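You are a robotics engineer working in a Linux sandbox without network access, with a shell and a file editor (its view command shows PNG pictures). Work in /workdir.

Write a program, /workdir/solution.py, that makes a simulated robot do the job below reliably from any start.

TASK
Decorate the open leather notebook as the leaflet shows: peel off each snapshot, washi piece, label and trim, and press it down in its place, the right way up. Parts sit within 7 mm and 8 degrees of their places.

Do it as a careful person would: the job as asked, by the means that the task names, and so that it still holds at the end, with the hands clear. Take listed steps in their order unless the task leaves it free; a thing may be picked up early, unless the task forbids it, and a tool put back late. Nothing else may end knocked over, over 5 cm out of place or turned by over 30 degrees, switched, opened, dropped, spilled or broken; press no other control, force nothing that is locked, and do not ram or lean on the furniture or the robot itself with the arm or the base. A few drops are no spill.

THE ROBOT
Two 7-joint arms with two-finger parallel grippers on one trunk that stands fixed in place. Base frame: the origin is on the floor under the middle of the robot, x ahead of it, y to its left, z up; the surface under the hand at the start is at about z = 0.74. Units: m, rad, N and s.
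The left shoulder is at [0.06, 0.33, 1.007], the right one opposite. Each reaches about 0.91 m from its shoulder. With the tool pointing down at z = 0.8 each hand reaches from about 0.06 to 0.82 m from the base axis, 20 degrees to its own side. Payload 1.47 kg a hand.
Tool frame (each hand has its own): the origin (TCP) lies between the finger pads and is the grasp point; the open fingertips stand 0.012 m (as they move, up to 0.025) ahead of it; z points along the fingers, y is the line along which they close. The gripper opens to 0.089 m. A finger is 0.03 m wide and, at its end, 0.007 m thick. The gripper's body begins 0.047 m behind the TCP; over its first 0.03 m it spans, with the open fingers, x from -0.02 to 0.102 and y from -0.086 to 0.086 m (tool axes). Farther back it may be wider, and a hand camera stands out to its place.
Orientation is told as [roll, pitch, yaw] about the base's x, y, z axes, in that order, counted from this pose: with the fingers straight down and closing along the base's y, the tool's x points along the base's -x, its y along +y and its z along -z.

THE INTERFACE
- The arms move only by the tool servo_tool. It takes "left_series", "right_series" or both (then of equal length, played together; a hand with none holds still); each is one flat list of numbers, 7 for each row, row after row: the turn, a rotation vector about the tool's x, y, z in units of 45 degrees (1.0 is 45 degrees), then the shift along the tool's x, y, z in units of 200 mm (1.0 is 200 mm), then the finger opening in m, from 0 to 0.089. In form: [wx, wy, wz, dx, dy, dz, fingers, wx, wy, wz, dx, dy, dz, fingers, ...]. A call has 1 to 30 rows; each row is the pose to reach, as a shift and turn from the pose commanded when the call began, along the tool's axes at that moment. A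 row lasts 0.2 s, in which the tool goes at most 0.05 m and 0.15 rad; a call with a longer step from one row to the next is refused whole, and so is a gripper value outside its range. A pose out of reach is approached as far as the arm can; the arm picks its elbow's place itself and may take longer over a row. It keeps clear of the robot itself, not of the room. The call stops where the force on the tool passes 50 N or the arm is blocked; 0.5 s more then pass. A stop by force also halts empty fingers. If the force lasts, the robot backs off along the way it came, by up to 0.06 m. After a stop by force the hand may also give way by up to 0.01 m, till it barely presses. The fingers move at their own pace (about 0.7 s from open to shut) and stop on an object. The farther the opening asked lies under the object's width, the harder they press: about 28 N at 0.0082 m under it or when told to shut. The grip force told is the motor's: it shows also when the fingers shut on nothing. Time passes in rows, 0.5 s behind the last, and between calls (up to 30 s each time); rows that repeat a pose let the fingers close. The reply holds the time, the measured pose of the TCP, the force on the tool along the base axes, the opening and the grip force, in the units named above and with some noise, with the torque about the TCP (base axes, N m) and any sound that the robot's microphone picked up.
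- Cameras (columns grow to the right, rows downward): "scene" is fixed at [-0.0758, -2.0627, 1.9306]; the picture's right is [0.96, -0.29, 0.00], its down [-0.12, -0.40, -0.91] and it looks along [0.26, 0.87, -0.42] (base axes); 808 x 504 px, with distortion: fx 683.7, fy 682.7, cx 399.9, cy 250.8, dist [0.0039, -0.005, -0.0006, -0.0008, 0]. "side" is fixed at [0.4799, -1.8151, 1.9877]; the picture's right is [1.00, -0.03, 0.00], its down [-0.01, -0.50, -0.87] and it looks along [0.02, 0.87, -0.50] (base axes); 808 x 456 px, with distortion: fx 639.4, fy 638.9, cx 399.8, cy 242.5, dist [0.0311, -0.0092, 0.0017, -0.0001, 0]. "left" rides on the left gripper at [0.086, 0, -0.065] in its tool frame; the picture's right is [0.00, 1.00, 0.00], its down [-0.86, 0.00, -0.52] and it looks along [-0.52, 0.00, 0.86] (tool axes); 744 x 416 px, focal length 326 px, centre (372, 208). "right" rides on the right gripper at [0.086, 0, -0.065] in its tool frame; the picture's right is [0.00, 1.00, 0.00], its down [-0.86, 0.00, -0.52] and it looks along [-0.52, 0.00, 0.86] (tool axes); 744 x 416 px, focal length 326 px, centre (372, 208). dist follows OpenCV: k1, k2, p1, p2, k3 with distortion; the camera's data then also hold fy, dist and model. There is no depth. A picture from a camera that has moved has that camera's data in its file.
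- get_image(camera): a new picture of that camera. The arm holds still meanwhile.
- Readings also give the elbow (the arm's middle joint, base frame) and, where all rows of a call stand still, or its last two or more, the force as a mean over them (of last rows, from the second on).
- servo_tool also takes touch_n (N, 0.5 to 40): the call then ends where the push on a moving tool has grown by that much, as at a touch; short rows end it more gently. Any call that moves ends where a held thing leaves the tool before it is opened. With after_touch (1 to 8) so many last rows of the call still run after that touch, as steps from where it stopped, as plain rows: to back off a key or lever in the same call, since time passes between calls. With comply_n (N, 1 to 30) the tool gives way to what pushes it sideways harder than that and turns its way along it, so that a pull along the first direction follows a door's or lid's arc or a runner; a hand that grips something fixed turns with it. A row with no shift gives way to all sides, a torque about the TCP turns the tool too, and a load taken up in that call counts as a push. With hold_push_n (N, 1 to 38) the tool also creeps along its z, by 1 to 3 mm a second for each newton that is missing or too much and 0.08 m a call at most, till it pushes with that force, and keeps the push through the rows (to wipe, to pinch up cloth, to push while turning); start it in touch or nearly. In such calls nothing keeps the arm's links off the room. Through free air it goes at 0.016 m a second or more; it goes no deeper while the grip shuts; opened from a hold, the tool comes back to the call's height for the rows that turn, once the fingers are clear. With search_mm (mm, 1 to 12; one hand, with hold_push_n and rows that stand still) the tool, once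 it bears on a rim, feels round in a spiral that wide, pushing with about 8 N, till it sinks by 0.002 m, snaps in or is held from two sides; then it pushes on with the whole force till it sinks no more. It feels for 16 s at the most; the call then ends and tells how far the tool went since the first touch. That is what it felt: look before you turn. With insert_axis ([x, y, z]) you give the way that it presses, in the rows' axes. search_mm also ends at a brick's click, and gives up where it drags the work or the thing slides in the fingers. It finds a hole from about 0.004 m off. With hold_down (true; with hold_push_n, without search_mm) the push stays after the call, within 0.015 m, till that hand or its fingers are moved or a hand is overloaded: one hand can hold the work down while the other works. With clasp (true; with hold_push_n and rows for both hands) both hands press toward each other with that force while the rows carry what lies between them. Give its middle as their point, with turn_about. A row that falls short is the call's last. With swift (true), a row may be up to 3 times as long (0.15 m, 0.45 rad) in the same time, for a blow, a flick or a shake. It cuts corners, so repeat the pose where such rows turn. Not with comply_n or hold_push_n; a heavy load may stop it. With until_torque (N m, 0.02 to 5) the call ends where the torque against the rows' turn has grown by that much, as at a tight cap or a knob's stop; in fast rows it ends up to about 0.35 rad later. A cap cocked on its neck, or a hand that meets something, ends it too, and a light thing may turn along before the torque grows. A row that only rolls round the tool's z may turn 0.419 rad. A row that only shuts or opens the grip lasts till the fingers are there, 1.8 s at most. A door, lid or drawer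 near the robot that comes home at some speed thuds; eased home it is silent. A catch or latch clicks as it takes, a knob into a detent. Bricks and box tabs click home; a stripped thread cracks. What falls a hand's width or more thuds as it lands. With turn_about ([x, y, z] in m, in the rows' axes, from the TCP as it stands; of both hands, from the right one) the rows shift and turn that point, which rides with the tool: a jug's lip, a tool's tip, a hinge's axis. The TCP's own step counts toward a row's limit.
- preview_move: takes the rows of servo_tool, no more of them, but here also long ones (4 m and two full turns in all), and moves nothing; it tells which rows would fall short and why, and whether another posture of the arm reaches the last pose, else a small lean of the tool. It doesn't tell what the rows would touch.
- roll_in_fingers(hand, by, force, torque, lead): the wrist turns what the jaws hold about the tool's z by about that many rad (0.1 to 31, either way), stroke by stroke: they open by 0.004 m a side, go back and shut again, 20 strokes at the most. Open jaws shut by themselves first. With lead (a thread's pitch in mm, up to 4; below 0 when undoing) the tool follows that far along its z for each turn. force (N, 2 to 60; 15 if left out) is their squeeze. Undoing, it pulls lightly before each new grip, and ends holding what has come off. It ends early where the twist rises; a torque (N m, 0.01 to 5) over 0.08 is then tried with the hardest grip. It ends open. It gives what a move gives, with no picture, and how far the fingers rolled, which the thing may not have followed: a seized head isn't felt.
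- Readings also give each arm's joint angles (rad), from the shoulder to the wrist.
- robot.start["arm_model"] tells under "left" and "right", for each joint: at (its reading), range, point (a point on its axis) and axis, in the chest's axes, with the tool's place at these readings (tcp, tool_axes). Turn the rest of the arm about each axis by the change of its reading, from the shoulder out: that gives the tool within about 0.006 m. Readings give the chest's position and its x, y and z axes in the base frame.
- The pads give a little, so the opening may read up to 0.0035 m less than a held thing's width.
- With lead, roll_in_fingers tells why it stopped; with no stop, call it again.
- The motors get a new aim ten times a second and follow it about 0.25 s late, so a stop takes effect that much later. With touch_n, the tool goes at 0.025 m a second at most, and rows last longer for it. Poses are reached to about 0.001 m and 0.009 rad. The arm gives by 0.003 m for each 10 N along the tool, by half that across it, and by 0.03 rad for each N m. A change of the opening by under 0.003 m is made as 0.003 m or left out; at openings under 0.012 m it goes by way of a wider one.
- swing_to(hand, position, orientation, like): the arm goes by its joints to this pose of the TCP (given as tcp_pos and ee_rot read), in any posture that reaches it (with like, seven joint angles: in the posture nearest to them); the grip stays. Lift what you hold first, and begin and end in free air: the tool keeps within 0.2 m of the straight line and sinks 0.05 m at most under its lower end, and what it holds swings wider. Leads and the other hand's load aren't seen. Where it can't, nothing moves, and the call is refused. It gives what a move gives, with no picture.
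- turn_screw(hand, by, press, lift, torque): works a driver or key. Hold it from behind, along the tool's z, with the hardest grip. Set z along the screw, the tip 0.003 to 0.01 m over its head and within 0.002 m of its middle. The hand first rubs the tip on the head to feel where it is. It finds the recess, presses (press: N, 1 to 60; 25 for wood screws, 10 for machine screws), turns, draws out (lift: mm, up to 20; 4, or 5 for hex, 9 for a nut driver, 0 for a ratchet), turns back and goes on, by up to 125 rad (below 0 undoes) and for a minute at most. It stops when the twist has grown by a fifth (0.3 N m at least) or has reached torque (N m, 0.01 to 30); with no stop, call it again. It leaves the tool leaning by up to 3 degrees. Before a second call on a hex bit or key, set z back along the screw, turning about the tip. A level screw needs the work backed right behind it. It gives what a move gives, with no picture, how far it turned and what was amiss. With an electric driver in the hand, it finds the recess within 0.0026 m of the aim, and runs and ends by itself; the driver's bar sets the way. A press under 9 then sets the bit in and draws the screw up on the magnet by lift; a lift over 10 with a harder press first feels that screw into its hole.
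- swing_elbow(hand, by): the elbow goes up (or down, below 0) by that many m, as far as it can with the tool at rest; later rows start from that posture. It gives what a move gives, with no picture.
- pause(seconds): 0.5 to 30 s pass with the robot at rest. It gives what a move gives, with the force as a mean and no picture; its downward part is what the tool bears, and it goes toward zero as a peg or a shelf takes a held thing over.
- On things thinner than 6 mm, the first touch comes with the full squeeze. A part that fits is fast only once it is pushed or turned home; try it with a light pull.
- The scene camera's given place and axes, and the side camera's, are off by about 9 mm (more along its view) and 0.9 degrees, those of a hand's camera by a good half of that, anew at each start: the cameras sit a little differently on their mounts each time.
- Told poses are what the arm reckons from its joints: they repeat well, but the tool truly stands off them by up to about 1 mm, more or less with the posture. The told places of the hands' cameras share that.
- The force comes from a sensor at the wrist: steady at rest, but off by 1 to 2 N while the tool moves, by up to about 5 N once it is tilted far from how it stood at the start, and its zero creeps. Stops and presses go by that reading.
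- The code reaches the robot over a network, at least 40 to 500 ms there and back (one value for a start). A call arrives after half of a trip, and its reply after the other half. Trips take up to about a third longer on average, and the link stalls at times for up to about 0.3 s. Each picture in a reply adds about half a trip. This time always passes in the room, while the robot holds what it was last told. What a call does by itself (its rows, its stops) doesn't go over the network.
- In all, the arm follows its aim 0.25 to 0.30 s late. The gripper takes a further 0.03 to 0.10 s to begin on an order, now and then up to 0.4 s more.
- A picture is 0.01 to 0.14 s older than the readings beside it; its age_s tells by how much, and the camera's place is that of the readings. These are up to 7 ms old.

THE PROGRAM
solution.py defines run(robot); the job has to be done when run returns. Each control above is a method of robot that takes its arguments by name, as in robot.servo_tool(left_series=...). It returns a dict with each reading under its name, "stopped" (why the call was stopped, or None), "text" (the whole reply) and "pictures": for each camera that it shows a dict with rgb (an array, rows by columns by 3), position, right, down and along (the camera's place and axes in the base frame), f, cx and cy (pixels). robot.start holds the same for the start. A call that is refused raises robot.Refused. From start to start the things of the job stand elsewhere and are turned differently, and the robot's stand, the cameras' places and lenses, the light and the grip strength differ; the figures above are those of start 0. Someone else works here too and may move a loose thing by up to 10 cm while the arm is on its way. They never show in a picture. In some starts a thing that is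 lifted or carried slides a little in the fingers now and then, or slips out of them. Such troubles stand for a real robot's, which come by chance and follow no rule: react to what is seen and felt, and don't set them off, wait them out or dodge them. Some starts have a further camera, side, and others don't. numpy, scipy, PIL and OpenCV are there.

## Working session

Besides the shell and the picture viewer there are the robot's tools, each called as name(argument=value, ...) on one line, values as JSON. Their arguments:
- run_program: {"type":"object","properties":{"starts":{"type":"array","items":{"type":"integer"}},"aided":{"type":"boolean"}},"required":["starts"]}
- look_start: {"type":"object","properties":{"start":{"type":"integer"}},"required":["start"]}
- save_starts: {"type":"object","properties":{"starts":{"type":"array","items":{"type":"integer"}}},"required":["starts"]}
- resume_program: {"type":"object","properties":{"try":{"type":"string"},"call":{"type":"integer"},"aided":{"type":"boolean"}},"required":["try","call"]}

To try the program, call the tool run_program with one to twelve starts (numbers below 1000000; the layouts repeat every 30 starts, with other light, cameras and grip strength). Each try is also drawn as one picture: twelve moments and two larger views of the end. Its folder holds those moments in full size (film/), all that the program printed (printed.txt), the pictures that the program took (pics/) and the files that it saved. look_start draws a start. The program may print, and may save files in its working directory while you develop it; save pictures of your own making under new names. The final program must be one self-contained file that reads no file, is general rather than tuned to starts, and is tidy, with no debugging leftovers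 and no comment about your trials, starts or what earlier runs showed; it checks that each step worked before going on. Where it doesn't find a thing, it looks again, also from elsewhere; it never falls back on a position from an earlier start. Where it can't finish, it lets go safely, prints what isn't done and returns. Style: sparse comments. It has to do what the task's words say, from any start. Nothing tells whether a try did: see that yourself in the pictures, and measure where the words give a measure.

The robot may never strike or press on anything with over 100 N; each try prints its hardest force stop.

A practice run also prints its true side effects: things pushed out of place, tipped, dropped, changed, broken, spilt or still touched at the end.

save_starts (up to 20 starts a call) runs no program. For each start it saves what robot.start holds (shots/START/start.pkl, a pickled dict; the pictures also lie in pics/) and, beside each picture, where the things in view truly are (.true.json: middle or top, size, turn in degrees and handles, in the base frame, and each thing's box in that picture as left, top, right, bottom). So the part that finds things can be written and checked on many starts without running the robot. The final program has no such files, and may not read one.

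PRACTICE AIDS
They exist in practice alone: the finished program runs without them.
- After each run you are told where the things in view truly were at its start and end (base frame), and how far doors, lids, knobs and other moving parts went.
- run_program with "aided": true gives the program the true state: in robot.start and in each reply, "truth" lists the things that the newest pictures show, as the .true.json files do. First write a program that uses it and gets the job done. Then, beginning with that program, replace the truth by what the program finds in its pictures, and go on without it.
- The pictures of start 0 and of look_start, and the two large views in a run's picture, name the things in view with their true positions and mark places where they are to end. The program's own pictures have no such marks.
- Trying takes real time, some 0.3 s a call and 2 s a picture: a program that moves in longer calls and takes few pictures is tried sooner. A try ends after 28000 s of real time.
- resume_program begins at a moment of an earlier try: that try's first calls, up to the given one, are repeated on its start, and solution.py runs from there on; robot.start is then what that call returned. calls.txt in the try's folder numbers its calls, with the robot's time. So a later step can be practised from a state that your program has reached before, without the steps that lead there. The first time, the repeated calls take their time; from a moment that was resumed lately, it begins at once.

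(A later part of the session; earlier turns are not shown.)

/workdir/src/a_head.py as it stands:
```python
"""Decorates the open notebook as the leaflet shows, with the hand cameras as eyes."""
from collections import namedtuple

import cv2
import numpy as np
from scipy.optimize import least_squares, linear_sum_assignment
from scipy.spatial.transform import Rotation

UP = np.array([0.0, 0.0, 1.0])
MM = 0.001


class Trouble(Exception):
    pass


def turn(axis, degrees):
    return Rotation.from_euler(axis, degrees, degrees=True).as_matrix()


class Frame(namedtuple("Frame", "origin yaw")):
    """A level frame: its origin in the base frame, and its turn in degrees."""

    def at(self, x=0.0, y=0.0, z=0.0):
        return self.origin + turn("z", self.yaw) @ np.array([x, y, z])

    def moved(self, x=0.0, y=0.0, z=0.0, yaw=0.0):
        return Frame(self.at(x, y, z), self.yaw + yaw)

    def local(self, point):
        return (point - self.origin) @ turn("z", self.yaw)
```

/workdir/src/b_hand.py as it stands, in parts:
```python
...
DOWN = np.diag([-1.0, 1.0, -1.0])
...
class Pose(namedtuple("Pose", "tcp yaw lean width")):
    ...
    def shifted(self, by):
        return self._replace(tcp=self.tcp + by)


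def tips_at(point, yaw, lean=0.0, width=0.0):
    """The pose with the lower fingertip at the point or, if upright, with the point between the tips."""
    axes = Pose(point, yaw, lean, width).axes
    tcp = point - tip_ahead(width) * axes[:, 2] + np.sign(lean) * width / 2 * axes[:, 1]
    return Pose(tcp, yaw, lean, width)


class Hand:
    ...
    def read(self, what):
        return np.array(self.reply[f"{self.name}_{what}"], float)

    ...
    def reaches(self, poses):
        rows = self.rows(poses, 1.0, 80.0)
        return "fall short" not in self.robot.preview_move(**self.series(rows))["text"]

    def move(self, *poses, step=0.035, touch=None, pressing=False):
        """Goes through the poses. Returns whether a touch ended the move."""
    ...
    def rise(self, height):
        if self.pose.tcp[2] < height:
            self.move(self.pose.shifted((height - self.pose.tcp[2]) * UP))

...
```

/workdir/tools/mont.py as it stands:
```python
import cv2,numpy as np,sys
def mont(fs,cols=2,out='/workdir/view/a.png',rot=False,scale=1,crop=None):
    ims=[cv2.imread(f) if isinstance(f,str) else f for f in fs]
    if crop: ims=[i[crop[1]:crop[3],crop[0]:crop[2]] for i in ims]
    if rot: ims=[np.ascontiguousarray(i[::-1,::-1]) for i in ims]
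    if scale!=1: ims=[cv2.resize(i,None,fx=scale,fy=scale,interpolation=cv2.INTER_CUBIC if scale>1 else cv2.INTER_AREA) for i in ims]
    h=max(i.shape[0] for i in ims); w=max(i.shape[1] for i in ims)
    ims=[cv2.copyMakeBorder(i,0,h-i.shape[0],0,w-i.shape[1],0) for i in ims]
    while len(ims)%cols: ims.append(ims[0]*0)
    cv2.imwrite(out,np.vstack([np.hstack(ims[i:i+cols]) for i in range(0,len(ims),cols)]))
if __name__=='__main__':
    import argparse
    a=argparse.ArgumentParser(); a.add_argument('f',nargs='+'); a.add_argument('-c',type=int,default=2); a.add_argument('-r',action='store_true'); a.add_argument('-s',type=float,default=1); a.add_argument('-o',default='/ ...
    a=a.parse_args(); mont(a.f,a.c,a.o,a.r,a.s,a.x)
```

resume_program(try="030_start4", call=43, aided=true)

```text
start 4: the program ran to its end; ended at 90 s after 38 calls; force stops 0; side effects: spread sunset is still touched; picture: runs/036_start4/film.png
truly, at the start (base frame, m): small lake snapshot middle [0.498, 0.397, 0.819], turned -90.0 degrees; small meadow snapshot middle [0.486, 0.292, 0.819], turned -90.0 degrees; small sunset snapshot middle [0.486, -0.092, 0.819], turned -90.0 degrees; small snow snapshot middle [0.496, -0.197, 0.819], turned -90.0 degrees; long beige washi piece middle [0.348, 0.315, 0.787], turned 0.0 degrees; long teal washi piece middle [0.348, 0.265, 0.787], turned 0.0 degrees; long red washi piece middle [0.348, -0.065, 0.787], turned 0.0 degrees; long blue washi piece middle [0.348, -0.115, 0.787], turned 0.0 degrees; yellow caption label middle [0.485, 0.482, 0.819], turned 0.0 degrees; pink caption label middle [0.485, -0.282, 0.819], turned 0.0 degrees; stick-on wax seal middle [0.337, 0.39, 0.79], turned -90.0 degrees; stick-on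 gold star middle [0.338, 0.46, 0.79], turned -90.0 degrees; stick-on purple heart middle [0.337, -0.19, 0.79], turned -90.0 degrees; stick-on mint button middle [0.337, -0.26, 0.79], turned -90.0 degrees; sticker project board middle [0.405, 0.1, 0.779], turned -90.0 degrees; open leather notebook middle [0.44, 0.1, 0.75], turned -90.0 degrees
truly, at the end (base frame, m): small lake snapshot middle [0.499, 0.397, 0.819], turned -90.0 degrees; small meadow snapshot middle [0.488, 0.292, 0.819], turned -90.0 degrees; small sunset snapshot middle [0.489, -0.092, 0.831], turned -90.0 degrees; small snow snapshot middle [0.419, 0.033, 0.753], turned -90.0 degrees; long beige washi piece middle [0.349, 0.315, 0.787], turned 0.0 degrees; long teal washi piece middle [0.35, 0.265, 0.787], turned 0.0 degrees; long red washi piece middle [0.352, -0.065, 0.787], turned 0.0 degrees; long blue washi piece middle [0.352, -0.115, 0.787], turned 0.0 degrees; yellow caption label middle [0.485, 0.482, 0.819], turned 0.0 degrees; pink caption label middle [0.49, -0.282, 0.819], turned 0.0 degrees; stick-on wax seal middle [0.338, 0.389, 0.79], turned -90.0 degrees; stick-on gold star middle [0.339, 0.459, 0.79], turned -90.0 degrees; stick-on purple heart middle [0.341, -0.191, 0.79], turned -90.0 degrees; stick-on mint button middle [0.342, -0.261, 0.79], turned -90.0 degrees; open leather notebook middle [0.443, 0.1, 0.75], turned -90.0 degrees; sticker project board middle [0.408, 0.1, 0.779], turned -90.0 degrees
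ATTEMPT 60 0.013 (4, 16) [-0.5 -1.  -0.4] 0.0004 [0.487, -0.092, 0.824] 0 [0.819, 0.829] [-0.2  0.2  1.   2.6 -2.1  0.9  1.1]
  0.2 1.0 [-0.5 -0.3  0.3] F [-2.1 -1.2 -0.5] w 0.0004([0.487, -0.092, 0.824], 0, [0.819, 0.829], ([0.74, 0.819], 0))
  0.5 2.0 [-0.5 -0.3  0.5] F [-2.8 -0.6 -4.2] w 0.0004([0.487, -0.092, 0.824], 0, [0.819, 0.829], ([0.74, 0.819], 0))
  0.8 3.0 [-0.5 -0.3  0.7] F [-2.7 -0.8 -7.7] w 0.0004([0.487, -0.092, 0.824], 0, [0.819, 0.829], ([0.74, 0.819], 0))
  1.0 4.0 [0.8 0.3 2. ] F [-0.5  0.4 -9.5] w 0.0004([0.488, -0.091, 0.825], 0, [0.82, 0.831], ([0.74, 0.821], 0))
  1.2 5.0 [1.2 0.6 2.6] F [ -1.    0.7 -10.3] w 0.0004([0.489, -0.091, 0.826], 0, [0.821, 0.831], ([0.74, 0.821], 0))
  1.5 6.0 [1.5 0.8 3.8] F [ -0.8   0.9 -10.4] w 0.0004([0.489, -0.091, 0.827], 0, [0.822, 0.832], ([0.74, 0.823], 0))
  1.8 7.0 [1.6 0.7 4. ] F [ -1.    1.9 -10.9] w 0.0004([0.489, -0.091, 0.827], 0, [0.822, 0.833], ([0.74, 0.823], 0))
  2.0 8.0 [1.7 0.9 5.2] F [ -0.9   1.9 -10.5] w 0.0004([0.489, -0.091, 0.829], 0, [0.823, 0.834], ([0.74, 0.825], 0))
  2.3 9.0 [1.8 1.  6.6] F [ -1.3   2.  -13.4] w 0.0004([0.489, -0.091, 0.83], 1, [0.825, 0.835], ([0.74, 0.827], 1))
  2.5 10.0 [1.9 0.8 7.7] F [ -0.7   2.1 -13.4] w 0.0004([0.49, -0.091, 0.831], 1, [0.826, 0.836], ([0.74, 0.828], 1))
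  2.8 11.0 [2.8 1.2 8.8] F [ -1.2   1.8 -13.6] w 0.0004([0.49, -0.09, 0.832], 1, [0.827, 0.838], ([0.74, 0.83], 1))
  3.0 12.0 [ 2.8  1.3 10. ] F [ -1.1   1.8 -13.5] w 0.0004([0.49, -0.09, 0.833], 1, [0.828, 0.839], ([0.74, 0.831], 1))
  3.3 13.0 [ 2.9  1.2 10. ] F [ -0.9   1.6 -13.7] w 0.0004([0.491, -0.09, 0.833], 1, [0.828, 0.839], ([0.74, 0.831], 1))
  3.5 14.0 [ 2.6  1.2 10.9] F [ -1.    1.6 -13.8] w 0.0004([0.49, -0.09, 0.834], 1, [0.829, 0.84], ([0.74, 0.833], 1))
  3.8 15.0 [ 1.8  0.2 13.5] F [ 0.6 -1.3 -0.4] w 0.0004([0.489, -0.092, 0.831], 22, [0.819, 0.842], ([0.74, 0.819], 0))
PEELED
```

```bash
cd /workdir && cat runs/036_start4/calls.txt | sed -n '43,54p'; cat > exp/k6.py <<'E'
np.set_printoptions(precision=2,suppress=True,linewidth=200)
def tr(robot,key,cam='right'):
    T=robot.get_image(camera=cam)['truth']
    b=[t for t in T if 'board' in t['name']]
    t=[t for t in T if key in t['name']][0]; return t['centre'],t['yaw'],t['tilt'],t['foot_top_z'],b and b[0]['foot_top_z']
def run(robot):
    def show(tag,r): print(tag,r['right_force'],r['right_ft_torque'],r['right_grip_width'],r['stopped'],tr(robot,'sunset'))
    for k in range(1,4):
        show(2*k,robot.servo_tool(right_series=[0,0,2/45,0,0,0,0.0]*2))
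    from scipy.spatial.transform import Rotation as R
    for k in range(1,8):
        ax=R.from_euler('xyz',robot.pause(seconds=0.5)['right_ee_rot']).as_matrix()@DOWN
        show('up',robot.servo_tool(right_series=[0,0,0,*(np.array([0.00025,0,0.001])@ax/0.2),0.0]*2))
E
cat src/a_head.py src/b_hand.py src/c_parts.py exp/k6.py > solution.py
```

```text
43 61.2 s get_image
44 62.2 s servo_tool
45 62.3 s get_image
46 62.5 s preview_move
47 64.3 s servo_tool
48 66.2 s servo_tool
49 68.6 s servo_tool
50 70.1 s servo_tool
51 70.2 s get_image
52 71.3 s servo_tool
53 71.4 s get_image
54 72.5 s servo_tool
```

resume_program(try="036_start4", call=51, aided=true)

```text
start 4: the program ran to its end; ended at 90 s after 27 calls; force stops 0; side effects: spread sunset is still touched; picture: runs/037_start4/film.png
truly, at the start (base frame, m): small lake snapshot middle [0.498, 0.397, 0.819], turned -90.0 degrees; small meadow snapshot middle [0.486, 0.292, 0.819], turned -90.0 degrees; small sunset snapshot middle [0.486, -0.092, 0.819], turned -90.0 degrees; small snow snapshot middle [0.496, -0.197, 0.819], turned -90.0 degrees; long beige washi piece middle [0.348, 0.315, 0.787], turned 0.0 degrees; long teal washi piece middle [0.348, 0.265, 0.787], turned 0.0 degrees; long red washi piece middle [0.348, -0.065, 0.787], turned 0.0 degrees; long blue washi piece middle [0.348, -0.115, 0.787], turned 0.0 degrees; yellow caption label middle [0.485, 0.482, 0.819], turned 0.0 degrees; pink caption label middle [0.485, -0.282, 0.819], turned 0.0 degrees; stick-on wax seal middle [0.337, 0.39, 0.79], turned -90.0 degrees; stick-on gold star middle [0.338, 0.46, 0.79], turned -90.0 degrees; stick-on purple heart middle [0.337, -0.19, 0.79], turned -90.0 degrees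; stick-on mint button middle [0.337, -0.26, 0.79], turned -90.0 degrees; sticker project board middle [0.405, 0.1, 0.779], turned -90.0 degrees; open leather notebook middle [0.44, 0.1, 0.75], turned -90.0 degrees
truly, at the end (base frame, m): small lake snapshot middle [0.498, 0.397, 0.819], turned -90.0 degrees; small meadow snapshot middle [0.486, 0.292, 0.819], turned -90.0 degrees; small sunset snapshot middle [0.489, -0.093, 0.829], turned -93.0 degrees; small snow snapshot middle [0.415, 0.033, 0.753], turned -90.0 degrees; long beige washi piece middle [0.348, 0.315, 0.787], turned 0.0 degrees; long teal washi piece middle [0.348, 0.265, 0.787], turned 0.0 degrees; long red washi piece middle [0.347, -0.065, 0.787], turned 0.0 degrees; long blue washi piece middle [0.347, -0.115, 0.787], turned 0.0 degrees; yellow caption label middle [0.485, 0.482, 0.819], turned 0.0 degrees; pink caption label middle [0.484, -0.282, 0.819], turned 0.0 degrees; stick-on wax seal middle [0.337, 0.39, 0.79], turned -90.0 degrees; stick-on gold star middle [0.338, 0.46, 0.79], turned -90.0 degrees; stick-on purple heart middle [0.336, -0.19, 0.79], turned -90.0 degrees; stick-on mint button middle [0.336, -0.26, 0.79], turned -90.0 degrees; open leather notebook middle [0.44, 0.1, 0.75], turned -90.0 degrees; sticker project board middle [0.405, 0.1, 0.779], turned -90.0 degrees
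2 [0.1, -1.0, -0.7] [0.13, -0.11, 0.11] 0.0004 None ([0.488, -0.092, 0.824], -91.0, 2, [0.819, 0.83], [0.74, 0.819])
4 [0.3, -0.5, 1.0] [0.07, -0.13, 0.11] 0.0004 None ([0.487, -0.093, 0.825], -92.0, 3, [0.818, 0.832], [0.739, 0.819])
6 [0.3, -2.3, 1.6] [0.06, -0.2, 0.17] 0.0004 None ([0.488, -0.094, 0.825], -94.0, 13, [0.818, 0.833], [0.74, 0.819])
up [0.1, -2.1, 1.0] [0.11, -0.17, 0.2] 0.0004 None ([0.488, -0.093, 0.826], -94.0, 8, [0.818, 0.833], [0.74, 0.819])
up [0.3, -0.8, -0.9] [0.11, -0.09, 0.07] 0.0004 None ([0.488, -0.093, 0.827], -94.0, 5, [0.819, 0.834], [0.74, 0.819])
up [0.5, -1.3, -0.8] [0.15, -0.07, 0.15] 0.0004 None ([0.488, -0.093, 0.827], -94.0, 6, [0.819, 0.836], [0.74, 0.819])
up [0.0, -1.5, -0.8] [0.17, -0.11, 0.18] 0.0004 None ([0.488, -0.093, 0.828], -94.0, 7, [0.819, 0.837], [0.74, 0.819])
up [0.4, -1.1, -0.6] [0.12, -0.07, 0.11] 0.0004 None ([0.489, -0.093, 0.828], -93.0, 8, [0.819, 0.838], [0.74, 0.819])
up [0.1, -0.9, -0.7] [0.11, -0.09, 0.11] 0.0004 None ([0.489, -0.093, 0.829], -93.0, 9, [0.819, 0.839], [0.74, 0.819])
up [0.6, -0.8, -0.5] [0.12, -0.02, 0.09] 0.0004 None ([0.489, -0.093, 0.829], -93.0, 10, [0.819, 0.84], [0.74, 0.819])
```

```bash
cd /workdir && cat > exp/k7.py <<'E'
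np.set_printoptions(precision=2,suppress=True,linewidth=200)
def tr(robot,key,cam='right'):
    T=robot.get_image(camera=cam)['truth']
    b=[t for t in T if 'board' in t['name']]
    t=[t for t in T if key in t['name']][0]; t['b']=b and (b[0]['foot_top_z'],b[0]['tilt']); return t
def attempt(robot,h,key,length,lean,grip):
    yaw=-90; dip=np.radians(90-lean); flap=length/3
    P=lambda point,w=0.0,l=lean: tips_at(point,yaw,l,w)
    t=tr(robot,key); src=Frame(np.array([*t['centre'][:2],0.819]),0); edge=src.moved(flap-length/2)
    arc=lambda t,ahead=0: edge.at(ahead-flap*np.cos(t)+grip*np.cos(dip),0,flap*np.sin(t)-grip*np.sin(dip))
    w=0.028
    hand=h
    if not h.reaches([P(arc(0,-15*MM)+0.05*UP,w),P(arc(0,-5*MM),w),P(arc(dip))]): print('no reach',lean); return
    hand.move(P(arc(0,-15*MM)+0.05*UP,w)); hand.move(P(arc(0,-15*MM),w),step=0.01)
    hand.move(P(arc(0,-5*MM),w),*[P(arc(t,0),w) for t in np.linspace(0,dip,5)],step=0.005)
    T=arc(dip,0)
    hand.move(P(T,0.02),P(T,0.012),P(T),P(T),pressing=True)
    t=tr(robot,key); print('ATTEMPT',key,lean,grip,h.read('force'),h.read('grip_width'),t['centre'],t['tilt'],t['foot_top_z'],h.read('joint angles'))
    def show(tag,r):
        t=tr(robot,key); print('  ',tag,r['right_force'],r['right_ft_torque'],r['right_grip_width'],r['stopped'],t['yaw'],t['tilt'],t['foot_top_z'],t['b']); return t['tilt']>0
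    free=False; a=0
    for d in (2,2,-6,-2):
        a+=d; free=show(a,robot.servo_tool(right_series=[0,0,d/45,0,0,0,0.0]*2))
        if free: break
    show(0,robot.servo_tool(right_series=[0,0,-a/45,0,0,0,0.0]*2))
    if free:
        h.move(h.pose.shifted(np.array([0.01,0,0.06])),step=0.005); print('PEELED',tr(robot,key)['foot_top_z']); return True
    h.move(h.pose._replace(width=0.03),pressing=True); h.move(h.pose.shifted(np.array([-0.025,0,0])),step=0.005); h.move(h.pose.shifted(0.07*UP))
def run(robot):
    robot.start=robot.servo_tool(right_series=[0,0,0,0,0,0,0.028])
    h=Hand(robot,'right'); h.pose=h.pose._replace(width=0.028,yaw=h.pose.yaw-360*round((h.pose.yaw+90)/360))
    for lean in (22,30,37,44,52):
        try:
            if attempt(robot,h,KEY,LEN,lean,0.012): break
        except Trouble as e: print(e); h.rise(0.9)
KEY,LEN='sunset',0.056
E
cat src/a_head.py src/b_hand.py src/c_parts.py exp/k7.py > solution.py
```

```text
(no output)
```

resume_program(try="030_start4", call=43, aided=true)

```text
start 4: the program ran to its end; ended at 146 s after 86 calls; force stops 0; side effects: spread sunset is still touched; picture: runs/038_start4/film.png
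truly, at the start (base frame, m): small lake snapshot middle [0.498, 0.397, 0.819], turned -90.0 degrees; small meadow snapshot middle [0.486, 0.292, 0.819], turned -90.0 degrees; small sunset snapshot middle [0.486, -0.092, 0.819], turned -90.0 degrees; small snow snapshot middle [0.496, -0.197, 0.819], turned -90.0 degrees; long beige washi piece middle [0.348, 0.315, 0.787], turned 0.0 degrees; long teal washi piece middle [0.348, 0.265, 0.787], turned 0.0 degrees; long red washi piece middle [0.348, -0.065, 0.787], turned 0.0 degrees; long blue washi piece middle [0.348, -0.115, 0.787], turned 0.0 degrees; yellow caption label middle [0.485, 0.482, 0.819], turned 0.0 degrees; pink caption label middle [0.485, -0.282, 0.819], turned 0.0 degrees; stick-on wax seal middle [0.337, 0.39, 0.79], turned -90.0 degrees; stick-on gold star middle [0.338, 0.46, 0.79], turned -90.0 degrees; stick-on purple heart middle [0.337, -0.19, 0.79], turned -90.0 degrees; stick-on mint button middle [0.337, -0.26, 0.79], turned -90.0 degrees; sticker project board middle [0.405, 0.1, 0.779], turned -90.0 degrees; open leather notebook middle [0.44, 0.1, 0.75], turned -90.0 degrees
truly, at the end (base frame, m): small lake snapshot middle [0.499, 0.394, 0.819], turned -90.0 degrees; small meadow snapshot middle [0.487, 0.289, 0.819], turned -90.0 degrees; small sunset snapshot middle [0.499, -0.094, 0.879], turned -90.0 degrees; small snow snapshot middle [0.417, 0.03, 0.753], turned -90.0 degrees; long beige washi piece middle [0.349, 0.312, 0.787], turned 0.0 degrees; long teal washi piece middle [0.349, 0.262, 0.787], turned 0.0 degrees; long red washi piece middle [0.349, -0.068, 0.787], turned 0.0 degrees; long blue washi piece middle [0.349, -0.118, 0.787], turned 0.0 degrees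; yellow caption label middle [0.486, 0.479, 0.819], turned 0.0 degrees; pink caption label middle [0.486, -0.285, 0.819], turned 0.0 degrees; stick-on wax seal middle [0.338, 0.387, 0.79], turned -90.0 degrees; stick-on gold star middle [0.339, 0.457, 0.79], turned -90.0 degrees; stick-on purple heart middle [0.338, -0.193, 0.79], turned -90.0 degrees; stick-on mint button middle [0.338, -0.263, 0.79], turned -90.0 degrees; open leather notebook middle [0.441, 0.098, 0.75], turned -90.0 degrees; sticker project board middle [0.406, 0.097, 0.779], turned -90.0 degrees
 0.56] 0.0008 None -90.0 0 [0.819, 0.837] ([0.74, 0.819], 0)
   4 [0.4, -1.0, -0.1] [-0.17, -0.05, 0.6] 0.0016 None -90.0 0 [0.819, 0.837] ([0.74, 0.819], 0)
   -2 [-0.5, -0.1, -0.5] [0.31, -0.03, -0.43] 0.0008 None -90.0 0 [0.819, 0.837] ([0.74, 0.819], 0)
   -4 [-0.3, -0.1, -0.5] [0.36, 0.03, -0.55] 0.0016 None -90.0 0 [0.819, 0.837] ([0.74, 0.819], 0)
   0 [0.3, 0.0, -0.5] [0.01, -0.01, 0.05] 0.0004 None -90.0 0 [0.819, 0.837] ([0.74, 0.819], 0)
ATTEMPT sunset 30 0.012 [-1.4 -1.4  2.4] 0.0004 [0.49, -0.092, 0.825] 0 [0.817, 0.834] [ 0.03  0.04  0.5   2.5  -1.11  0.31 -0.02]
   2 [-1.5, -1.9, 4.9] [-0.02, -0.01, -0.03] 0.0004 None -92.0 14 [0.818, 0.836] ([0.74, 0.819], 0)
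   0 [-1.2, -2.0, 4.0] [0.11, -0.05, 0.01] 0.0004 None -90.0 1 [0.819, 0.836] ([0.74, 0.819], 0)
the right hand fell short: stopped in row 13 (right hand): the held thing left the tool; the commanded pose is now the measured one
ATTEMPT sunset 37 0.012 [-2.4 -2.9  0.7] 0.0004 [0.49, -0.094, 0.827] 0 [0.819, 0.835] [-0.07  0.03  0.61  2.52 -1.52  0.33  0.39]
   2 [-1.9, -2.8, -0.2] [-0.06, 0.02, 0.46] 0.0004 None -91.0 0 [0.819, 0.835] ([0.74, 0.819], 0)
   4 [-2.1, -3.4, 0.7] [-0.22, 0.05, 0.59] 0.0012 None -91.0 0 [0.819, 0.835] ([0.74, 0.819], 0)
   -2 [-2.7, -1.6, -0.2] [0.42, 0.1, -0.51] 0.0008 None -91.0 0 [0.819, 0.835] ([0.74, 0.819], 0)
   -4 [-2.7, -1.8, -0.4] [0.48, 0.08, -0.49] 0.002 None -91.0 0 [0.819, 0.835] ([0.74, 0.819], 0)
   0 [-2.6, -2.6, 0.3] [0.28, 0.06, 0.04] 0.0004 None -91.0 0 [0.819, 0.835] ([0.74, 0.819], 0)
ATTEMPT sunset 44 0.012 [-0.4 -1.4 -0.8] 0.0004 [0.491, -0.094, 0.826] 0 [0.819, 0.833] [-0.16  0.04  0.76  2.53 -1.8   0.43  0.69]
   2 [0.4, -1.2, -1.0] [-0.2, -0.07, 0.5] 0.0008 None -90.0 0 [0.819, 0.833] ([0.74, 0.819], 0)
   4 [0.2, -1.6, -0.1] [-0.24, -0.04, 0.57] 0.0016 None -90.0 0 [0.819, 0.834] ([0.74, 0.819], 0)
   -2 [-0.4, -0.6, -0.8] [0.52, 0.01, -0.4] 0.0008 None -90.0 0 [0.819, 0.834] ([0.74, 0.819], 0)
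   -4 [-2.5, -1.9, -0.5] [0.63, -0.04, -0.35] 0.0016 None -90.0 0 [0.819, 0.834] ([0.74, 0.819], 0)
   0 [-0.3, -0.9, -0.7] [0.05, -0.02, -0.12] 0.0004 None -90.0 0 [0.819, 0.833] ([0.74, 0.819], 0)
ATTEMPT sunset 52 0.012 [ 0.9 -0.8 -0.8] 0.0004 [0.49, -0.094, 0.826] 4 [0.819, 0.832] [-0.26  0.08  0.94  2.57 -2.    0.62  0.92]
   2 [0.8, -0.8, -0.9] [0.13, -0.1, 0.12] 0.0004 None -91.0 3 [0.819, 0.833] ([0.74, 0.819], 0)
   0 [0.1, -1.2, -0.6] [0.16, -0.09, 0.13] 0.0004 None -90.0 4 [0.819, 0.833] ([0.74, 0.819], 0)
PEELED [0.864, 0.893]
```

```bash
cd /workdir && echo "KEY,LEN='pink',0.050" >> solution.py
```

```text
(no output)
```

resume_program(try="030_start4", call=43, aided=true)

```text
start 4: the program ran to its end; ended at 77 s after 14 calls; force stops 0; side effects: spread love is still touched; picture: runs/039_start4/film.png
truly, at the start (base frame, m): small lake snapshot middle [0.498, 0.397, 0.819], turned -90.0 degrees; small meadow snapshot middle [0.486, 0.292, 0.819], turned -90.0 degrees; small sunset snapshot middle [0.486, -0.092, 0.819], turned -90.0 degrees; small snow snapshot middle [0.496, -0.197, 0.819], turned -90.0 degrees; long beige washi piece middle [0.348, 0.315, 0.787], turned 0.0 degrees; long teal washi piece middle [0.348, 0.265, 0.787], turned 0.0 degrees; long red washi piece middle [0.348, -0.065, 0.787], turned 0.0 degrees; long blue washi piece middle [0.348, -0.115, 0.787], turned 0.0 degrees; yellow caption label middle [0.485, 0.482, 0.819], turned 0.0 degrees; pink caption label middle [0.485, -0.282, 0.819], turned 0.0 degrees; stick-on wax seal middle [0.337, 0.39, 0.79], turned -90.0 degrees; stick-on gold star middle [0.338, 0.46, 0.79], turned -90.0 degrees; stick-on purple heart middle [0.337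, -0.19, 0.79], turned -90.0 degrees; stick-on mint button middle [0.337, -0.26, 0.79], turned -90.0 degrees; sticker project board middle [0.405, 0.1, 0.779], turned -90.0 degrees; open leather notebook middle [0.44, 0.1, 0.75], turned -90.0 degrees
truly, at the end (base frame, m): small lake snapshot middle [0.498, 0.397, 0.819], turned -90.0 degrees; small meadow snapshot middle [0.486, 0.292, 0.819], turned -90.0 degrees; small sunset snapshot middle [0.486, -0.092, 0.819], turned -90.0 degrees; small snow snapshot middle [0.416, 0.033, 0.753], turned -90.0 degrees; long beige washi piece middle [0.348, 0.315, 0.787], turned 0.0 degrees; long teal washi piece middle [0.348, 0.265, 0.787], turned 0.0 degrees; long red washi piece middle [0.348, -0.065, 0.787], turned 0.0 degrees; long blue washi piece middle [0.348, -0.115, 0.787], turned 0.0 degrees; yellow caption label middle [0.485, 0.482, 0.819], turned 0.0 degrees; pink caption label middle [0.489, -0.282, 0.871], turned 0.0 degrees; stick-on wax seal middle [0.337, 0.39, 0.79], turned -90.0 degrees; stick-on gold star middle [0.338, 0.46, 0.79], turned -90.0 degrees; stick-on purple heart middle [0.337, -0.19, 0.79], turned -90.0 degrees; stick-on mint button middle [0.337, -0.26, 0.79], turned -90.0 degrees; folded red t-shirt middle [0.451, -0.637, 0.775], turned -89.0 degrees; folded green t-shirt middle [0.458, -0.636, 0.754], turned -91.0 degrees
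ATTEMPT pink 22 0.012 [0.3 0.1 1.6] 0.0004 [0.49, -0.282, 0.827] 3 [0.819, 0.835] [ 0.1  -0.15 -0.01  2.77 -0.24  0.15 -1.24]
   2 [0.0, -0.7, 0.3] [0.11, 0.07, 0.03] 0.0004 None -2.0 19 [0.818, 0.834] []
   0 [-0.5, -0.5, 1.2] [0.07, 0.0, 0.02] 0.0004 None 0.0 8 [0.818, 0.834] []
PEELED [0.848, 0.894]
```

```bash
cd /workdir && head -3 runs/038_start4/printed.txt; cd runs/038_start4/pics; ls *_right.png | tr '\n' ' '; python3 /workdir/tools/mont.py -c 4 -s 2 -x 290 130 470 330 $(ls *_right.png | sed -n '2p;7p;9p;10p;11p;13p;27p;28p')
```

```text
ATTEMPT sunset 22 0.012 [-0.8 -0.4 -0.4] 0.0004 [0.492, -0.092, 0.828] 0 [0.819, 0.837] [ 0.15  0.05  0.39  2.47 -0.64  0.36 -0.46]
   2 [0.7, -0.9, -0.4] [-0.17, -0.03, 0.56] 0.0008 None -90.0 0 [0.819, 0.837] ([0.74, 0.819], 0)
   4 [0.4, -1.0, -0.1] [-0.17, -0.05, 0.6] 0.0016 None -90.0 0 [0.819, 0.837] ([0.74, 0.819], 0)
057_right.png 059_right.png 066_right.png 068_right.png 070_right.png 073_right.png 075_right.png 077_right.png 082_right.png 089_right.png 091_right.png 093_right.png 096_right.png 103_right.png 105_right.png 107_right.png 109_right.png 112_right.png 114_right.png 119_right.png 126_right.png 128_right.png 130_right.png 132_right.png 135_right.png 137_right.png 141_right.png 148_right.png 151_right.png 153_right.png 155_right.png 
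```

View /workdir/view/a.png

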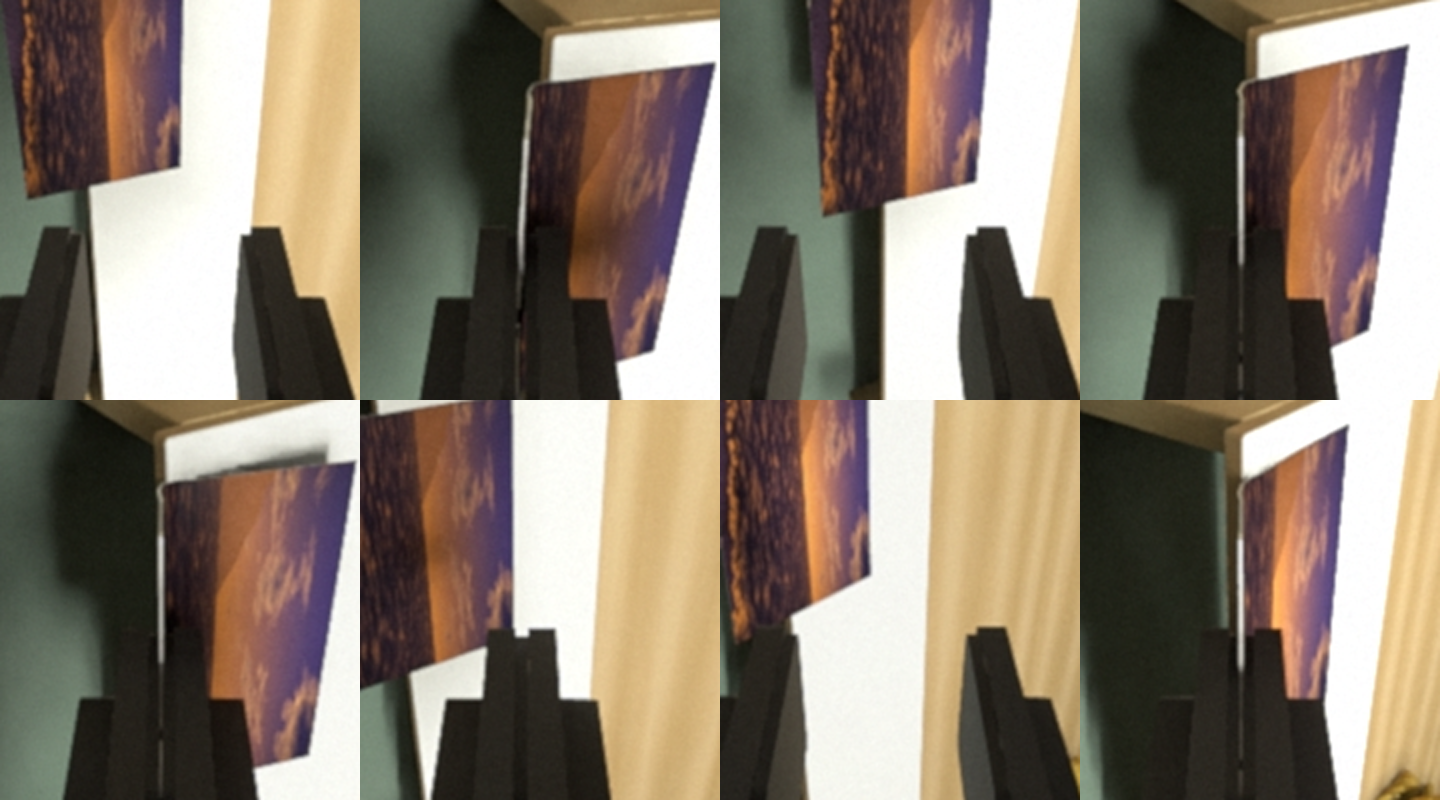

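```bash
cd /workdir && cat > exp/k8.py <<'E'
np.set_printoptions(precision=2,suppress=True,linewidth=200)
def tr(robot,key,cam='right'):
    T=robot.get_image(camera=cam)['truth']
    t=[t for t in T if key in t['name']][0]; return t
def run(robot):
    robot.start=robot.servo_tool(right_series=[0,0,0,0,0,0,0.028])
    h=hand=Hand(robot,'right'); h.pose=h.pose._replace(width=0.028,yaw=h.pose.yaw-360*round((h.pose.yaw+90)/360))
    key,length,lean,grip='snow',0.076,22,0.012
    yaw=-90; dip=np.radians(90-lean); flap=length/3
    P=lambda point,w=0.0,l=lean: tips_at(point,yaw,l,w)
    t=tr(robot,key); src=Frame(np.array([*t['centre'][:2],0.819]),0); edge=src.moved(flap-length/2)
    arc=lambda t,ahead=0: edge.at(ahead-flap*np.cos(t)+grip*np.cos(dip),0,flap*np.sin(t)-grip*np.sin(dip))
    w=0.034
    hand.move(P(arc(0,-5*MM)+0.03*UP,w)); hand.move(P(arc(0,-5*MM),w),step=0.01)
    def show(tag):
        t=tr(robot,key); print(tag,h.read('force'),h.read('grip_width'),t['centre'],t['tilt'],t['foot_top_z'])
    for a in (0,2,4,6,8,11,14,18,22,27,33,40,47,54,61,68):
        hand.move(P(arc(np.radians(a)),w),pressing=True); show(a)
    T=arc(dip)
    for w in (0.028,0.02,0.012,0.006,0):
        hand.move(P(T,w),pressing=True); show(w)
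    for z in (1,2,3,4):
        hand.move(P(T+z*MM*UP),pressing=True); show(z)
E
cat src/a_head.py src/b_hand.py src/c_parts.py exp/k8.py > solution.py
```

```text
(no output)
```

resume_program(try="030_start4", call=9, aided=true)

```text
start 4: the program ran to its end; ended at 51 s after 54 calls; force stops 0; side effects: none; picture: runs/040_start4/film.png
truly, at the start (base frame, m): small lake snapshot middle [0.498, 0.397, 0.819], turned -90.0 degrees; small meadow snapshot middle [0.486, 0.292, 0.819], turned -90.0 degrees; small sunset snapshot middle [0.486, -0.092, 0.819], turned -90.0 degrees; small snow snapshot middle [0.496, -0.197, 0.819], turned -90.0 degrees; long beige washi piece middle [0.348, 0.315, 0.787], turned 0.0 degrees; long teal washi piece middle [0.348, 0.265, 0.787], turned 0.0 degrees; long red washi piece middle [0.348, -0.065, 0.787], turned 0.0 degrees; long blue washi piece middle [0.348, -0.115, 0.787], turned 0.0 degrees; yellow caption label middle [0.485, 0.482, 0.819], turned 0.0 degrees; pink caption label middle [0.485, -0.282, 0.819], turned 0.0 degrees; stick-on wax seal middle [0.337, 0.39, 0.79], turned -90.0 degrees; stick-on gold star middle [0.338, 0.46, 0.79], turned -90.0 degrees; stick-on purple heart middle [0.337, -0.19, 0.79], turned -90.0 degrees; stick-on mint button middle [0.337, -0.26, 0.79], turned -90.0 degrees; sticker project board middle [0.405, 0.1, 0.779], turned -90.0 degrees; open leather notebook middle [0.44, 0.1, 0.75], turned -90.0 degrees
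truly, at the end (base frame, m): small lake snapshot middle [0.498, 0.397, 0.819], turned -90.0 degrees; small meadow snapshot middle [0.486, 0.292, 0.819], turned -90.0 degrees; small sunset snapshot middle [0.486, -0.092, 0.819], turned -90.0 degrees; small snow snapshot middle [0.532, -0.198, 0.819], turned -90.0 degrees; long beige washi piece middle [0.348, 0.315, 0.787], turned 0.0 degrees; long teal washi piece middle [0.348, 0.265, 0.787], turned 0.0 degrees; long red washi piece middle [0.348, -0.065, 0.787], turned 0.0 degrees; long blue washi piece middle [0.348, -0.115, 0.787], turned 0.0 degrees; yellow caption label middle [0.485, 0.482, 0.819], turned 0.0 degrees; pink caption label middle [0.485, -0.282, 0.819], turned 0.0 degrees; stick-on wax seal middle [0.337, 0.39, 0.79], turned -90.0 degrees; stick-on gold star middle [0.338, 0.46, 0.79], turned -90.0 degrees; stick-on purple heart middle [0.337, -0.19, 0.79], turned -90.0 degrees; stick-on mint button middle [0.337, -0.26, 0.79], turned -90.0 degrees; open leather notebook middle [0.44, 0.1, 0.75], turned -90.0 degrees; sticker project board middle [0.405, 0.1, 0.779], turned -90.0 degrees
0 [ 0.2 -0.2  0.2] 0.034 [0.496, -0.197, 0.819] 0 [0.819, 0.819]
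2 [ 0.3 -0.6  0.1] 0.034 [0.496, -0.197, 0.82] 0 [0.819, 0.82]
4 [ 0.5 -0.6 -0.2] 0.034 [0.496, -0.197, 0.82] 0 [0.819, 0.821]
6 [ 0.  -0.2 -0.2] 0.034 [0.496, -0.197, 0.82] 0 [0.819, 0.822]
8 [ 0.   0.1 -0.1] 0.034 [0.496, -0.197, 0.821] 0 [0.819, 0.822]
11 [ 0.2  0.  -0.3] 0.034 [0.496, -0.197, 0.821] 0 [0.819, 0.823]
14 [-0.2 -0.3 -0.7] 0.034 [0.497, -0.197, 0.823] 0 [0.819, 0.826]
18 [ 0.6 -0.3 -0.5] 0.034 [0.497, -0.197, 0.823] 0 [0.819, 0.827]
22 [ 0.  -0.5 -0.5] 0.034 [0.497, -0.197, 0.824] 0 [0.819, 0.829]
27 [ 0.2 -1.1 -0.2] 0.034 [0.497, -0.197, 0.825] 0 [0.819, 0.831]
33 [ 0.4  0.  -0.3] 0.034 [0.498, -0.197, 0.826] 0 [0.819, 0.833]
40 [-0.2 -0.1 -0.2] 0.034 [0.499, -0.197, 0.827] 0 [0.819, 0.836]
47 [-0.1 -0.5 -0.5] 0.034 [0.5, -0.197, 0.829] 0 [0.819, 0.838]
54 [ 0.4 -0.4 -0.5] 0.034 [0.501, -0.197, 0.829] 0 [0.819, 0.84]
61 [ 0.   0.  -0.4] 0.034 [0.503, -0.197, 0.83] 0 [0.819, 0.842]
68 [-0.7 -0.8 -0.5] 0.034 [0.504, -0.197, 0.831] 0 [0.819, 0.843]
0.028 [ 0.5 -0.5 -0.2] 0.0281 [0.532, -0.198, 0.819] 0 [0.819, 0.82]
0.02 [ 0.  -0.4 -0.5] 0.02 [0.532, -0.198, 0.819] 0 [0.819, 0.82]
0.012 [ 0.1 -0.7 -0.2] 0.012 [0.532, -0.198, 0.819] 0 [0.819, 0.82]
0.006 [ 0.5 -0.7 -0.5] 0.006 [0.532, -0.198, 0.819] 0 [0.819, 0.82]
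0 [ 0.2 -0.4 -0.2] 0.0 [0.532, -0.198, 0.819] 0 [0.819, 0.82]
1 [-0.3 -0.1 -0.3] 0.0 [0.532, -0.198, 0.819] 0 [0.819, 0.82]
2 [-0.1 -0.5 -0.3] 0.0 [0.532, -0.198, 0.819] 0 [0.819, 0.82]
3 [ 0.4 -0.2 -0.3] 0.0 [0.532, -0.198, 0.819] 0 [0.819, 0.82]
4 [ 0.  -0.2 -0.9] 0.0 [0.532, -0.198, 0.819] 0 [0.819, 0.82]
```

```bash
cd /workdir && cat > exp/k9.py <<'E'
np.set_printoptions(precision=1,suppress=True,linewidth=200)
def tr(robot,key,cam='right'):
    T=robot.get_image(camera=cam)['truth']
    t=[t for t in T if key in t['name']][0]; return t
def tip(point,yaw,lean,width):
    return tips_at(point,yaw,lean,width)
def one(robot,h,key,length,d0,dips):
    hand=h; grip=0.011; yaw=-90; flap=length/3
    t=tr(robot,key); src=Frame(np.array([*t['centre'][:2],0.819]),0); edge=src.moved(flap-length/2)
    held=lambda d,w=0.0,up=0: tips_at(edge.at(-(flap-grip)*np.cos(np.radians(d)),0,(flap-grip)*np.sin(np.radians(d))+up),yaw,90-d)._replace(width=w)
    dip=np.radians(d0); w=0.022
    P=lambda point: tips_at(point,yaw,90-d0,w)
    arc=lambda t,ahead=0,g=0.006: edge.at(ahead-flap*np.cos(t)+g*np.cos(dip),0,flap*np.sin(t)-g*np.sin(dip))
    t0=dip-np.arcsin(w/2/flap)
    hand.move(P(arc(0,-6*MM)+0.04*UP)); hand.move(P(arc(0,-6*MM)),step=0.01)
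    def show(tag):
        t=tr(robot,key); print(key,tag,h.read('force'),h.read('grip_width'),t['centre'],t['tilt'],t['foot_top_z']); return t['tilt']
    hand.move(P(arc(0)),P(arc(t0/2)),held(d0,w),step=0.004); show('scoop')
    hand.move(held(d0),pressing=True); show('shut')
    for d in dips:
        try: hand.move(held(d),pressing=True)
        except Trouble as e: print(e); break
        f=h.read('force')
        hand.move(held(d,0.0,2*MM),pressing=True)
        if show(f'{d} {f} lifted')>1: print('FREE at',d); break
        hand.move(held(d),pressing=True)
    try: hand.move(hand.pose.shifted(np.array([0.02,0,0.06])),step=0.005)
    except Trouble as e: print(e)
    show('end')
def run(robot):
    robot.start=robot.servo_tool(right_series=[0,0,0,0,0,0,0.028])
    h=Hand(robot,'right'); h.pose=h.pose._replace(width=0.028,yaw=h.pose.yaw-360*round((h.pose.yaw+90)/360))
    if h.pose.tcp[1]<-0.15: one(robot,h,'snow',0.076,50,range(50,111,7))
    else: one(robot,h,'sunset',0.056,55,range(55,131,10))
E
cat src/a_head.py src/b_hand.py src/c_parts.py exp/k9.py > solution.py
```

```text
(no output)
```

resume_program(try="030_start4", call=9, aided=true)

```text
start 4: the program ran to its end; ended at 33 s after 13 calls; force stops 0; side effects: spread snow is still touched; picture: runs/041_start4/film.png
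truly, at the start (base frame, m): small lake snapshot middle [0.498, 0.397, 0.819], turned -90.0 degrees; small meadow snapshot middle [0.486, 0.292, 0.819], turned -90.0 degrees; small sunset snapshot middle [0.486, -0.092, 0.819], turned -90.0 degrees; small snow snapshot middle [0.496, -0.197, 0.819], turned -90.0 degrees; long beige washi piece middle [0.348, 0.315, 0.787], turned 0.0 degrees; long teal washi piece middle [0.348, 0.265, 0.787], turned 0.0 degrees; long red washi piece middle [0.348, -0.065, 0.787], turned 0.0 degrees; long blue washi piece middle [0.348, -0.115, 0.787], turned 0.0 degrees; yellow caption label middle [0.485, 0.482, 0.819], turned 0.0 degrees; pink caption label middle [0.485, -0.282, 0.819], turned 0.0 degrees; stick-on wax seal middle [0.337, 0.39, 0.79], turned -90.0 degrees; stick-on gold star middle [0.338, 0.46, 0.79], turned -90.0 degrees; stick-on purple heart middle [0.337, -0.19, 0.79], turned -90.0 degrees; stick-on mint button middle [0.337, -0.26, 0.79], turned -90.0 degrees; sticker project board middle [0.405, 0.1, 0.779], turned -90.0 degrees; open leather notebook middle [0.44, 0.1, 0.75], turned -90.0 degrees
truly, at the end (base frame, m): small lake snapshot middle [0.498, 0.397, 0.819], turned -90.0 degrees; small meadow snapshot middle [0.486, 0.292, 0.819], turned -90.0 degrees; small sunset snapshot middle [0.486, -0.092, 0.819], turned -90.0 degrees; small snow snapshot middle [0.512, -0.197, 0.871], turned -90.0 degrees; long beige washi piece middle [0.348, 0.315, 0.787], turned 0.0 degrees; long teal washi piece middle [0.348, 0.265, 0.787], turned 0.0 degrees; long red washi piece middle [0.348, -0.065, 0.787], turned 0.0 degrees; long blue washi piece middle [0.348, -0.115, 0.787], turned 0.0 degrees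; yellow caption label middle [0.485, 0.482, 0.819], turned 0.0 degrees; pink caption label middle [0.485, -0.282, 0.819], turned 0.0 degrees; stick-on wax seal middle [0.337, 0.39, 0.79], turned -90.0 degrees; stick-on gold star middle [0.338, 0.46, 0.79], turned -90.0 degrees; stick-on purple heart middle [0.337, -0.19, 0.79], turned -90.0 degrees; stick-on mint button middle [0.337, -0.26, 0.79], turned -90.0 degrees; open leather notebook middle [0.44, 0.1, 0.75], turned -90.0 degrees; sticker project board middle [0.405, 0.1, 0.779], turned -90.0 degrees
snow scoop [ 0.2 -0.7 -0.4] 0.022 [0.497, -0.197, 0.824] 0 [0.819, 0.83]
snow shut [ 0.2 -0.4 -0.1] 0.0004 [0.5, -0.197, 0.829] 0 [0.819, 0.839]
snow 50 [-0.2 -0.5  0.5] lifted [ 0.2 -0.8 -0.5] 0.0004 [0.501, -0.197, 0.83] 4 [0.819, 0.841]
FREE at 50
snow end [ 0.1 -0.5 -0.3] 0.0004 [0.512, -0.198, 0.871] 51 [0.842, 0.901]
```

resume_program(try="030_start4", call=43, aided=true)

```text
start 4: the program ran to its end; ended at 96 s after 42 calls; force stops 0; side effects: spread sunset is still touched; picture: runs/042_start4/film.png
truly, at the start (base frame, m): small lake snapshot middle [0.498, 0.397, 0.819], turned -90.0 degrees; small meadow snapshot middle [0.486, 0.292, 0.819], turned -90.0 degrees; small sunset snapshot middle [0.486, -0.092, 0.819], turned -90.0 degrees; small snow snapshot middle [0.496, -0.197, 0.819], turned -90.0 degrees; long beige washi piece middle [0.348, 0.315, 0.787], turned 0.0 degrees; long teal washi piece middle [0.348, 0.265, 0.787], turned 0.0 degrees; long red washi piece middle [0.348, -0.065, 0.787], turned 0.0 degrees; long blue washi piece middle [0.348, -0.115, 0.787], turned 0.0 degrees; yellow caption label middle [0.485, 0.482, 0.819], turned 0.0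 degrees; pink caption label middle [0.485, -0.282, 0.819], turned 0.0 degrees; stick-on wax seal middle [0.337, 0.39, 0.79], turned -90.0 degrees; stick-on gold star middle [0.338, 0.46, 0.79], turned -90.0 degrees; stick-on purple heart middle [0.337, -0.19, 0.79], turned -90.0 degrees; stick-on mint button middle [0.337, -0.26, 0.79], turned -90.0 degrees; sticker project board middle [0.405, 0.1, 0.779], turned -90.0 degrees; open leather notebook middle [0.44, 0.1, 0.75], turned -90.0 degrees
truly, at the end (base frame, m): small lake snapshot middle [0.5, 0.395, 0.819], turned -90.0 degrees; small meadow snapshot middle [0.489, 0.29, 0.819], turned -90.0 degrees; small sunset snapshot middle [0.494, -0.093, 0.867], turned -88.0 degrees; small snow snapshot middle [0.421, 0.03, 0.753], turned -90.0 degrees; long beige washi piece middle [0.351, 0.312, 0.787], turned 0.0 degrees; long teal washi piece middle [0.351, 0.262, 0.787], turned 0.0 degrees; long red washi piece middle [0.354, -0.068, 0.787], turned 0.0 degrees; long blue washi piece middle [0.355, -0.118, 0.787], turned 0.0 degrees; yellow caption label middle [0.487, 0.48, 0.819], turned 0.0 degrees; pink caption label middle [0.493, -0.284, 0.819], turned 0.0 degrees; stick-on wax seal middle [0.339, 0.387, 0.79], turned -90.0 degrees; stick-on gold star middle [0.34, 0.457, 0.79], turned -90.0 degrees; stick-on purple heart middle [0.344, -0.193, 0.79], turned -90.0 degrees; stick-on mint button middle [0.345, -0.263, 0.79], turned -90.0 degrees; open leather notebook middle [0.445, 0.098, 0.75], turned -90.0 degrees; sticker project board middle [0.41, 0.097, 0.779], turned -90.0 degrees
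sunset scoop [-2.6 -1.1  0.1] 0.0224 [0.486, -0.092, 0.821] 0 [0.819, 0.823]
sunset shut [-6.3 -2.9  8.3] 0.0004 [0.491, -0.092, 0.827] 0 [0.819, 0.835]
sunset 55 [-6.2 -2.7  8. ] lifted [-2.9 -0.7  2.4] 0.0004 [0.491, -0.092, 0.827] 0 [0.819, 0.835]
sunset 65 [-1.5 -0.1  3.5] lifted [-0.1  1.3 -0.4] 0.0004 [0.492, -0.092, 0.828] 0 [0.819, 0.836]
sunset 75 [ 1.4 -0.3  2. ] lifted [ 3.4  0.4 -0.8] 0.0004 [0.493, -0.092, 0.828] 0 [0.819, 0.837]
sunset 85 [ 2.4 -1.8  2.2] lifted [ 4.1  0.5 -1.6] 0.0004 [0.495, -0.092, 0.829] 0 [0.819, 0.838]
sunset 95 [3.6 0.  1.5] lifted [ 4.8  0.8 -1.9] 0.0004 [0.496, -0.092, 0.829] 0 [0.819, 0.838]
sunset 105 [3.2 0.7 1.3] lifted [ 4.7  1.3 -2.6] 0.0004 [0.496, -0.092, 0.828] 0 [0.819, 0.838]
sunset 115 [ 1.9 -0.5  1.2] lifted [ 3.  -0.5 -3.6] 0.0004 [0.496, -0.092, 0.828] 0 [0.819, 0.837]
sunset 125 [ 2.2 -0.3  0.6] lifted [ 1.1  0.7 -2.8] 0.0004 [0.495, -0.092, 0.827] 0 [0.819, 0.835]
sunset end [-0.7  0.7  0.2] 0.0004 [0.494, -0.093, 0.867] 112 [0.841, 0.894]
```

```bash
cd /workdir && cat > exp/k10.py <<'E'
np.set_printoptions(precision=1,suppress=True,linewidth=200)
def tr(robot,key,cam='right'):
    T=robot.get_image(camera=cam)['truth']
    t=[t for t in T if key in t['name']][0]; return t
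def run(robot):
    robot.start=robot.servo_tool(right_series=[0,0,0,0,0,0,0.028])
    h=Hand(robot,'right'); h.pose=h.pose._replace(width=0.028,yaw=h.pose.yaw-360*round((h.pose.yaw+90)/360))
    key,length='sunset',0.056; flap=length/3
    t=tr(robot,key); src=Frame(np.array([*t['centre'][:2],0.819]),0); edge=src.moved(flap-length/2)
    P=lambda x,z: tips_at(edge.at(x*MM,0,z*MM),-90,60,0.03)
    def show(tag):
        t=tr(robot,key); print(key,tag,h.read('force'),t['centre'],t['tilt'],t['foot_top_z'])
    h.move(P(-30,40)); h.move(P(-30,-14),step=0.01); h.move(P(0,-14),step=0.005); show('under')
    for z in (-10,-7,-4,-2,-1,0,1,2,3,4,5):
        h.move(P(0,z),step=0.002,pressing=True); show(z)
E
cat src/a_head.py src/b_hand.py src/c_parts.py exp/k10.py > solution.py
```

```text
(no output)
```

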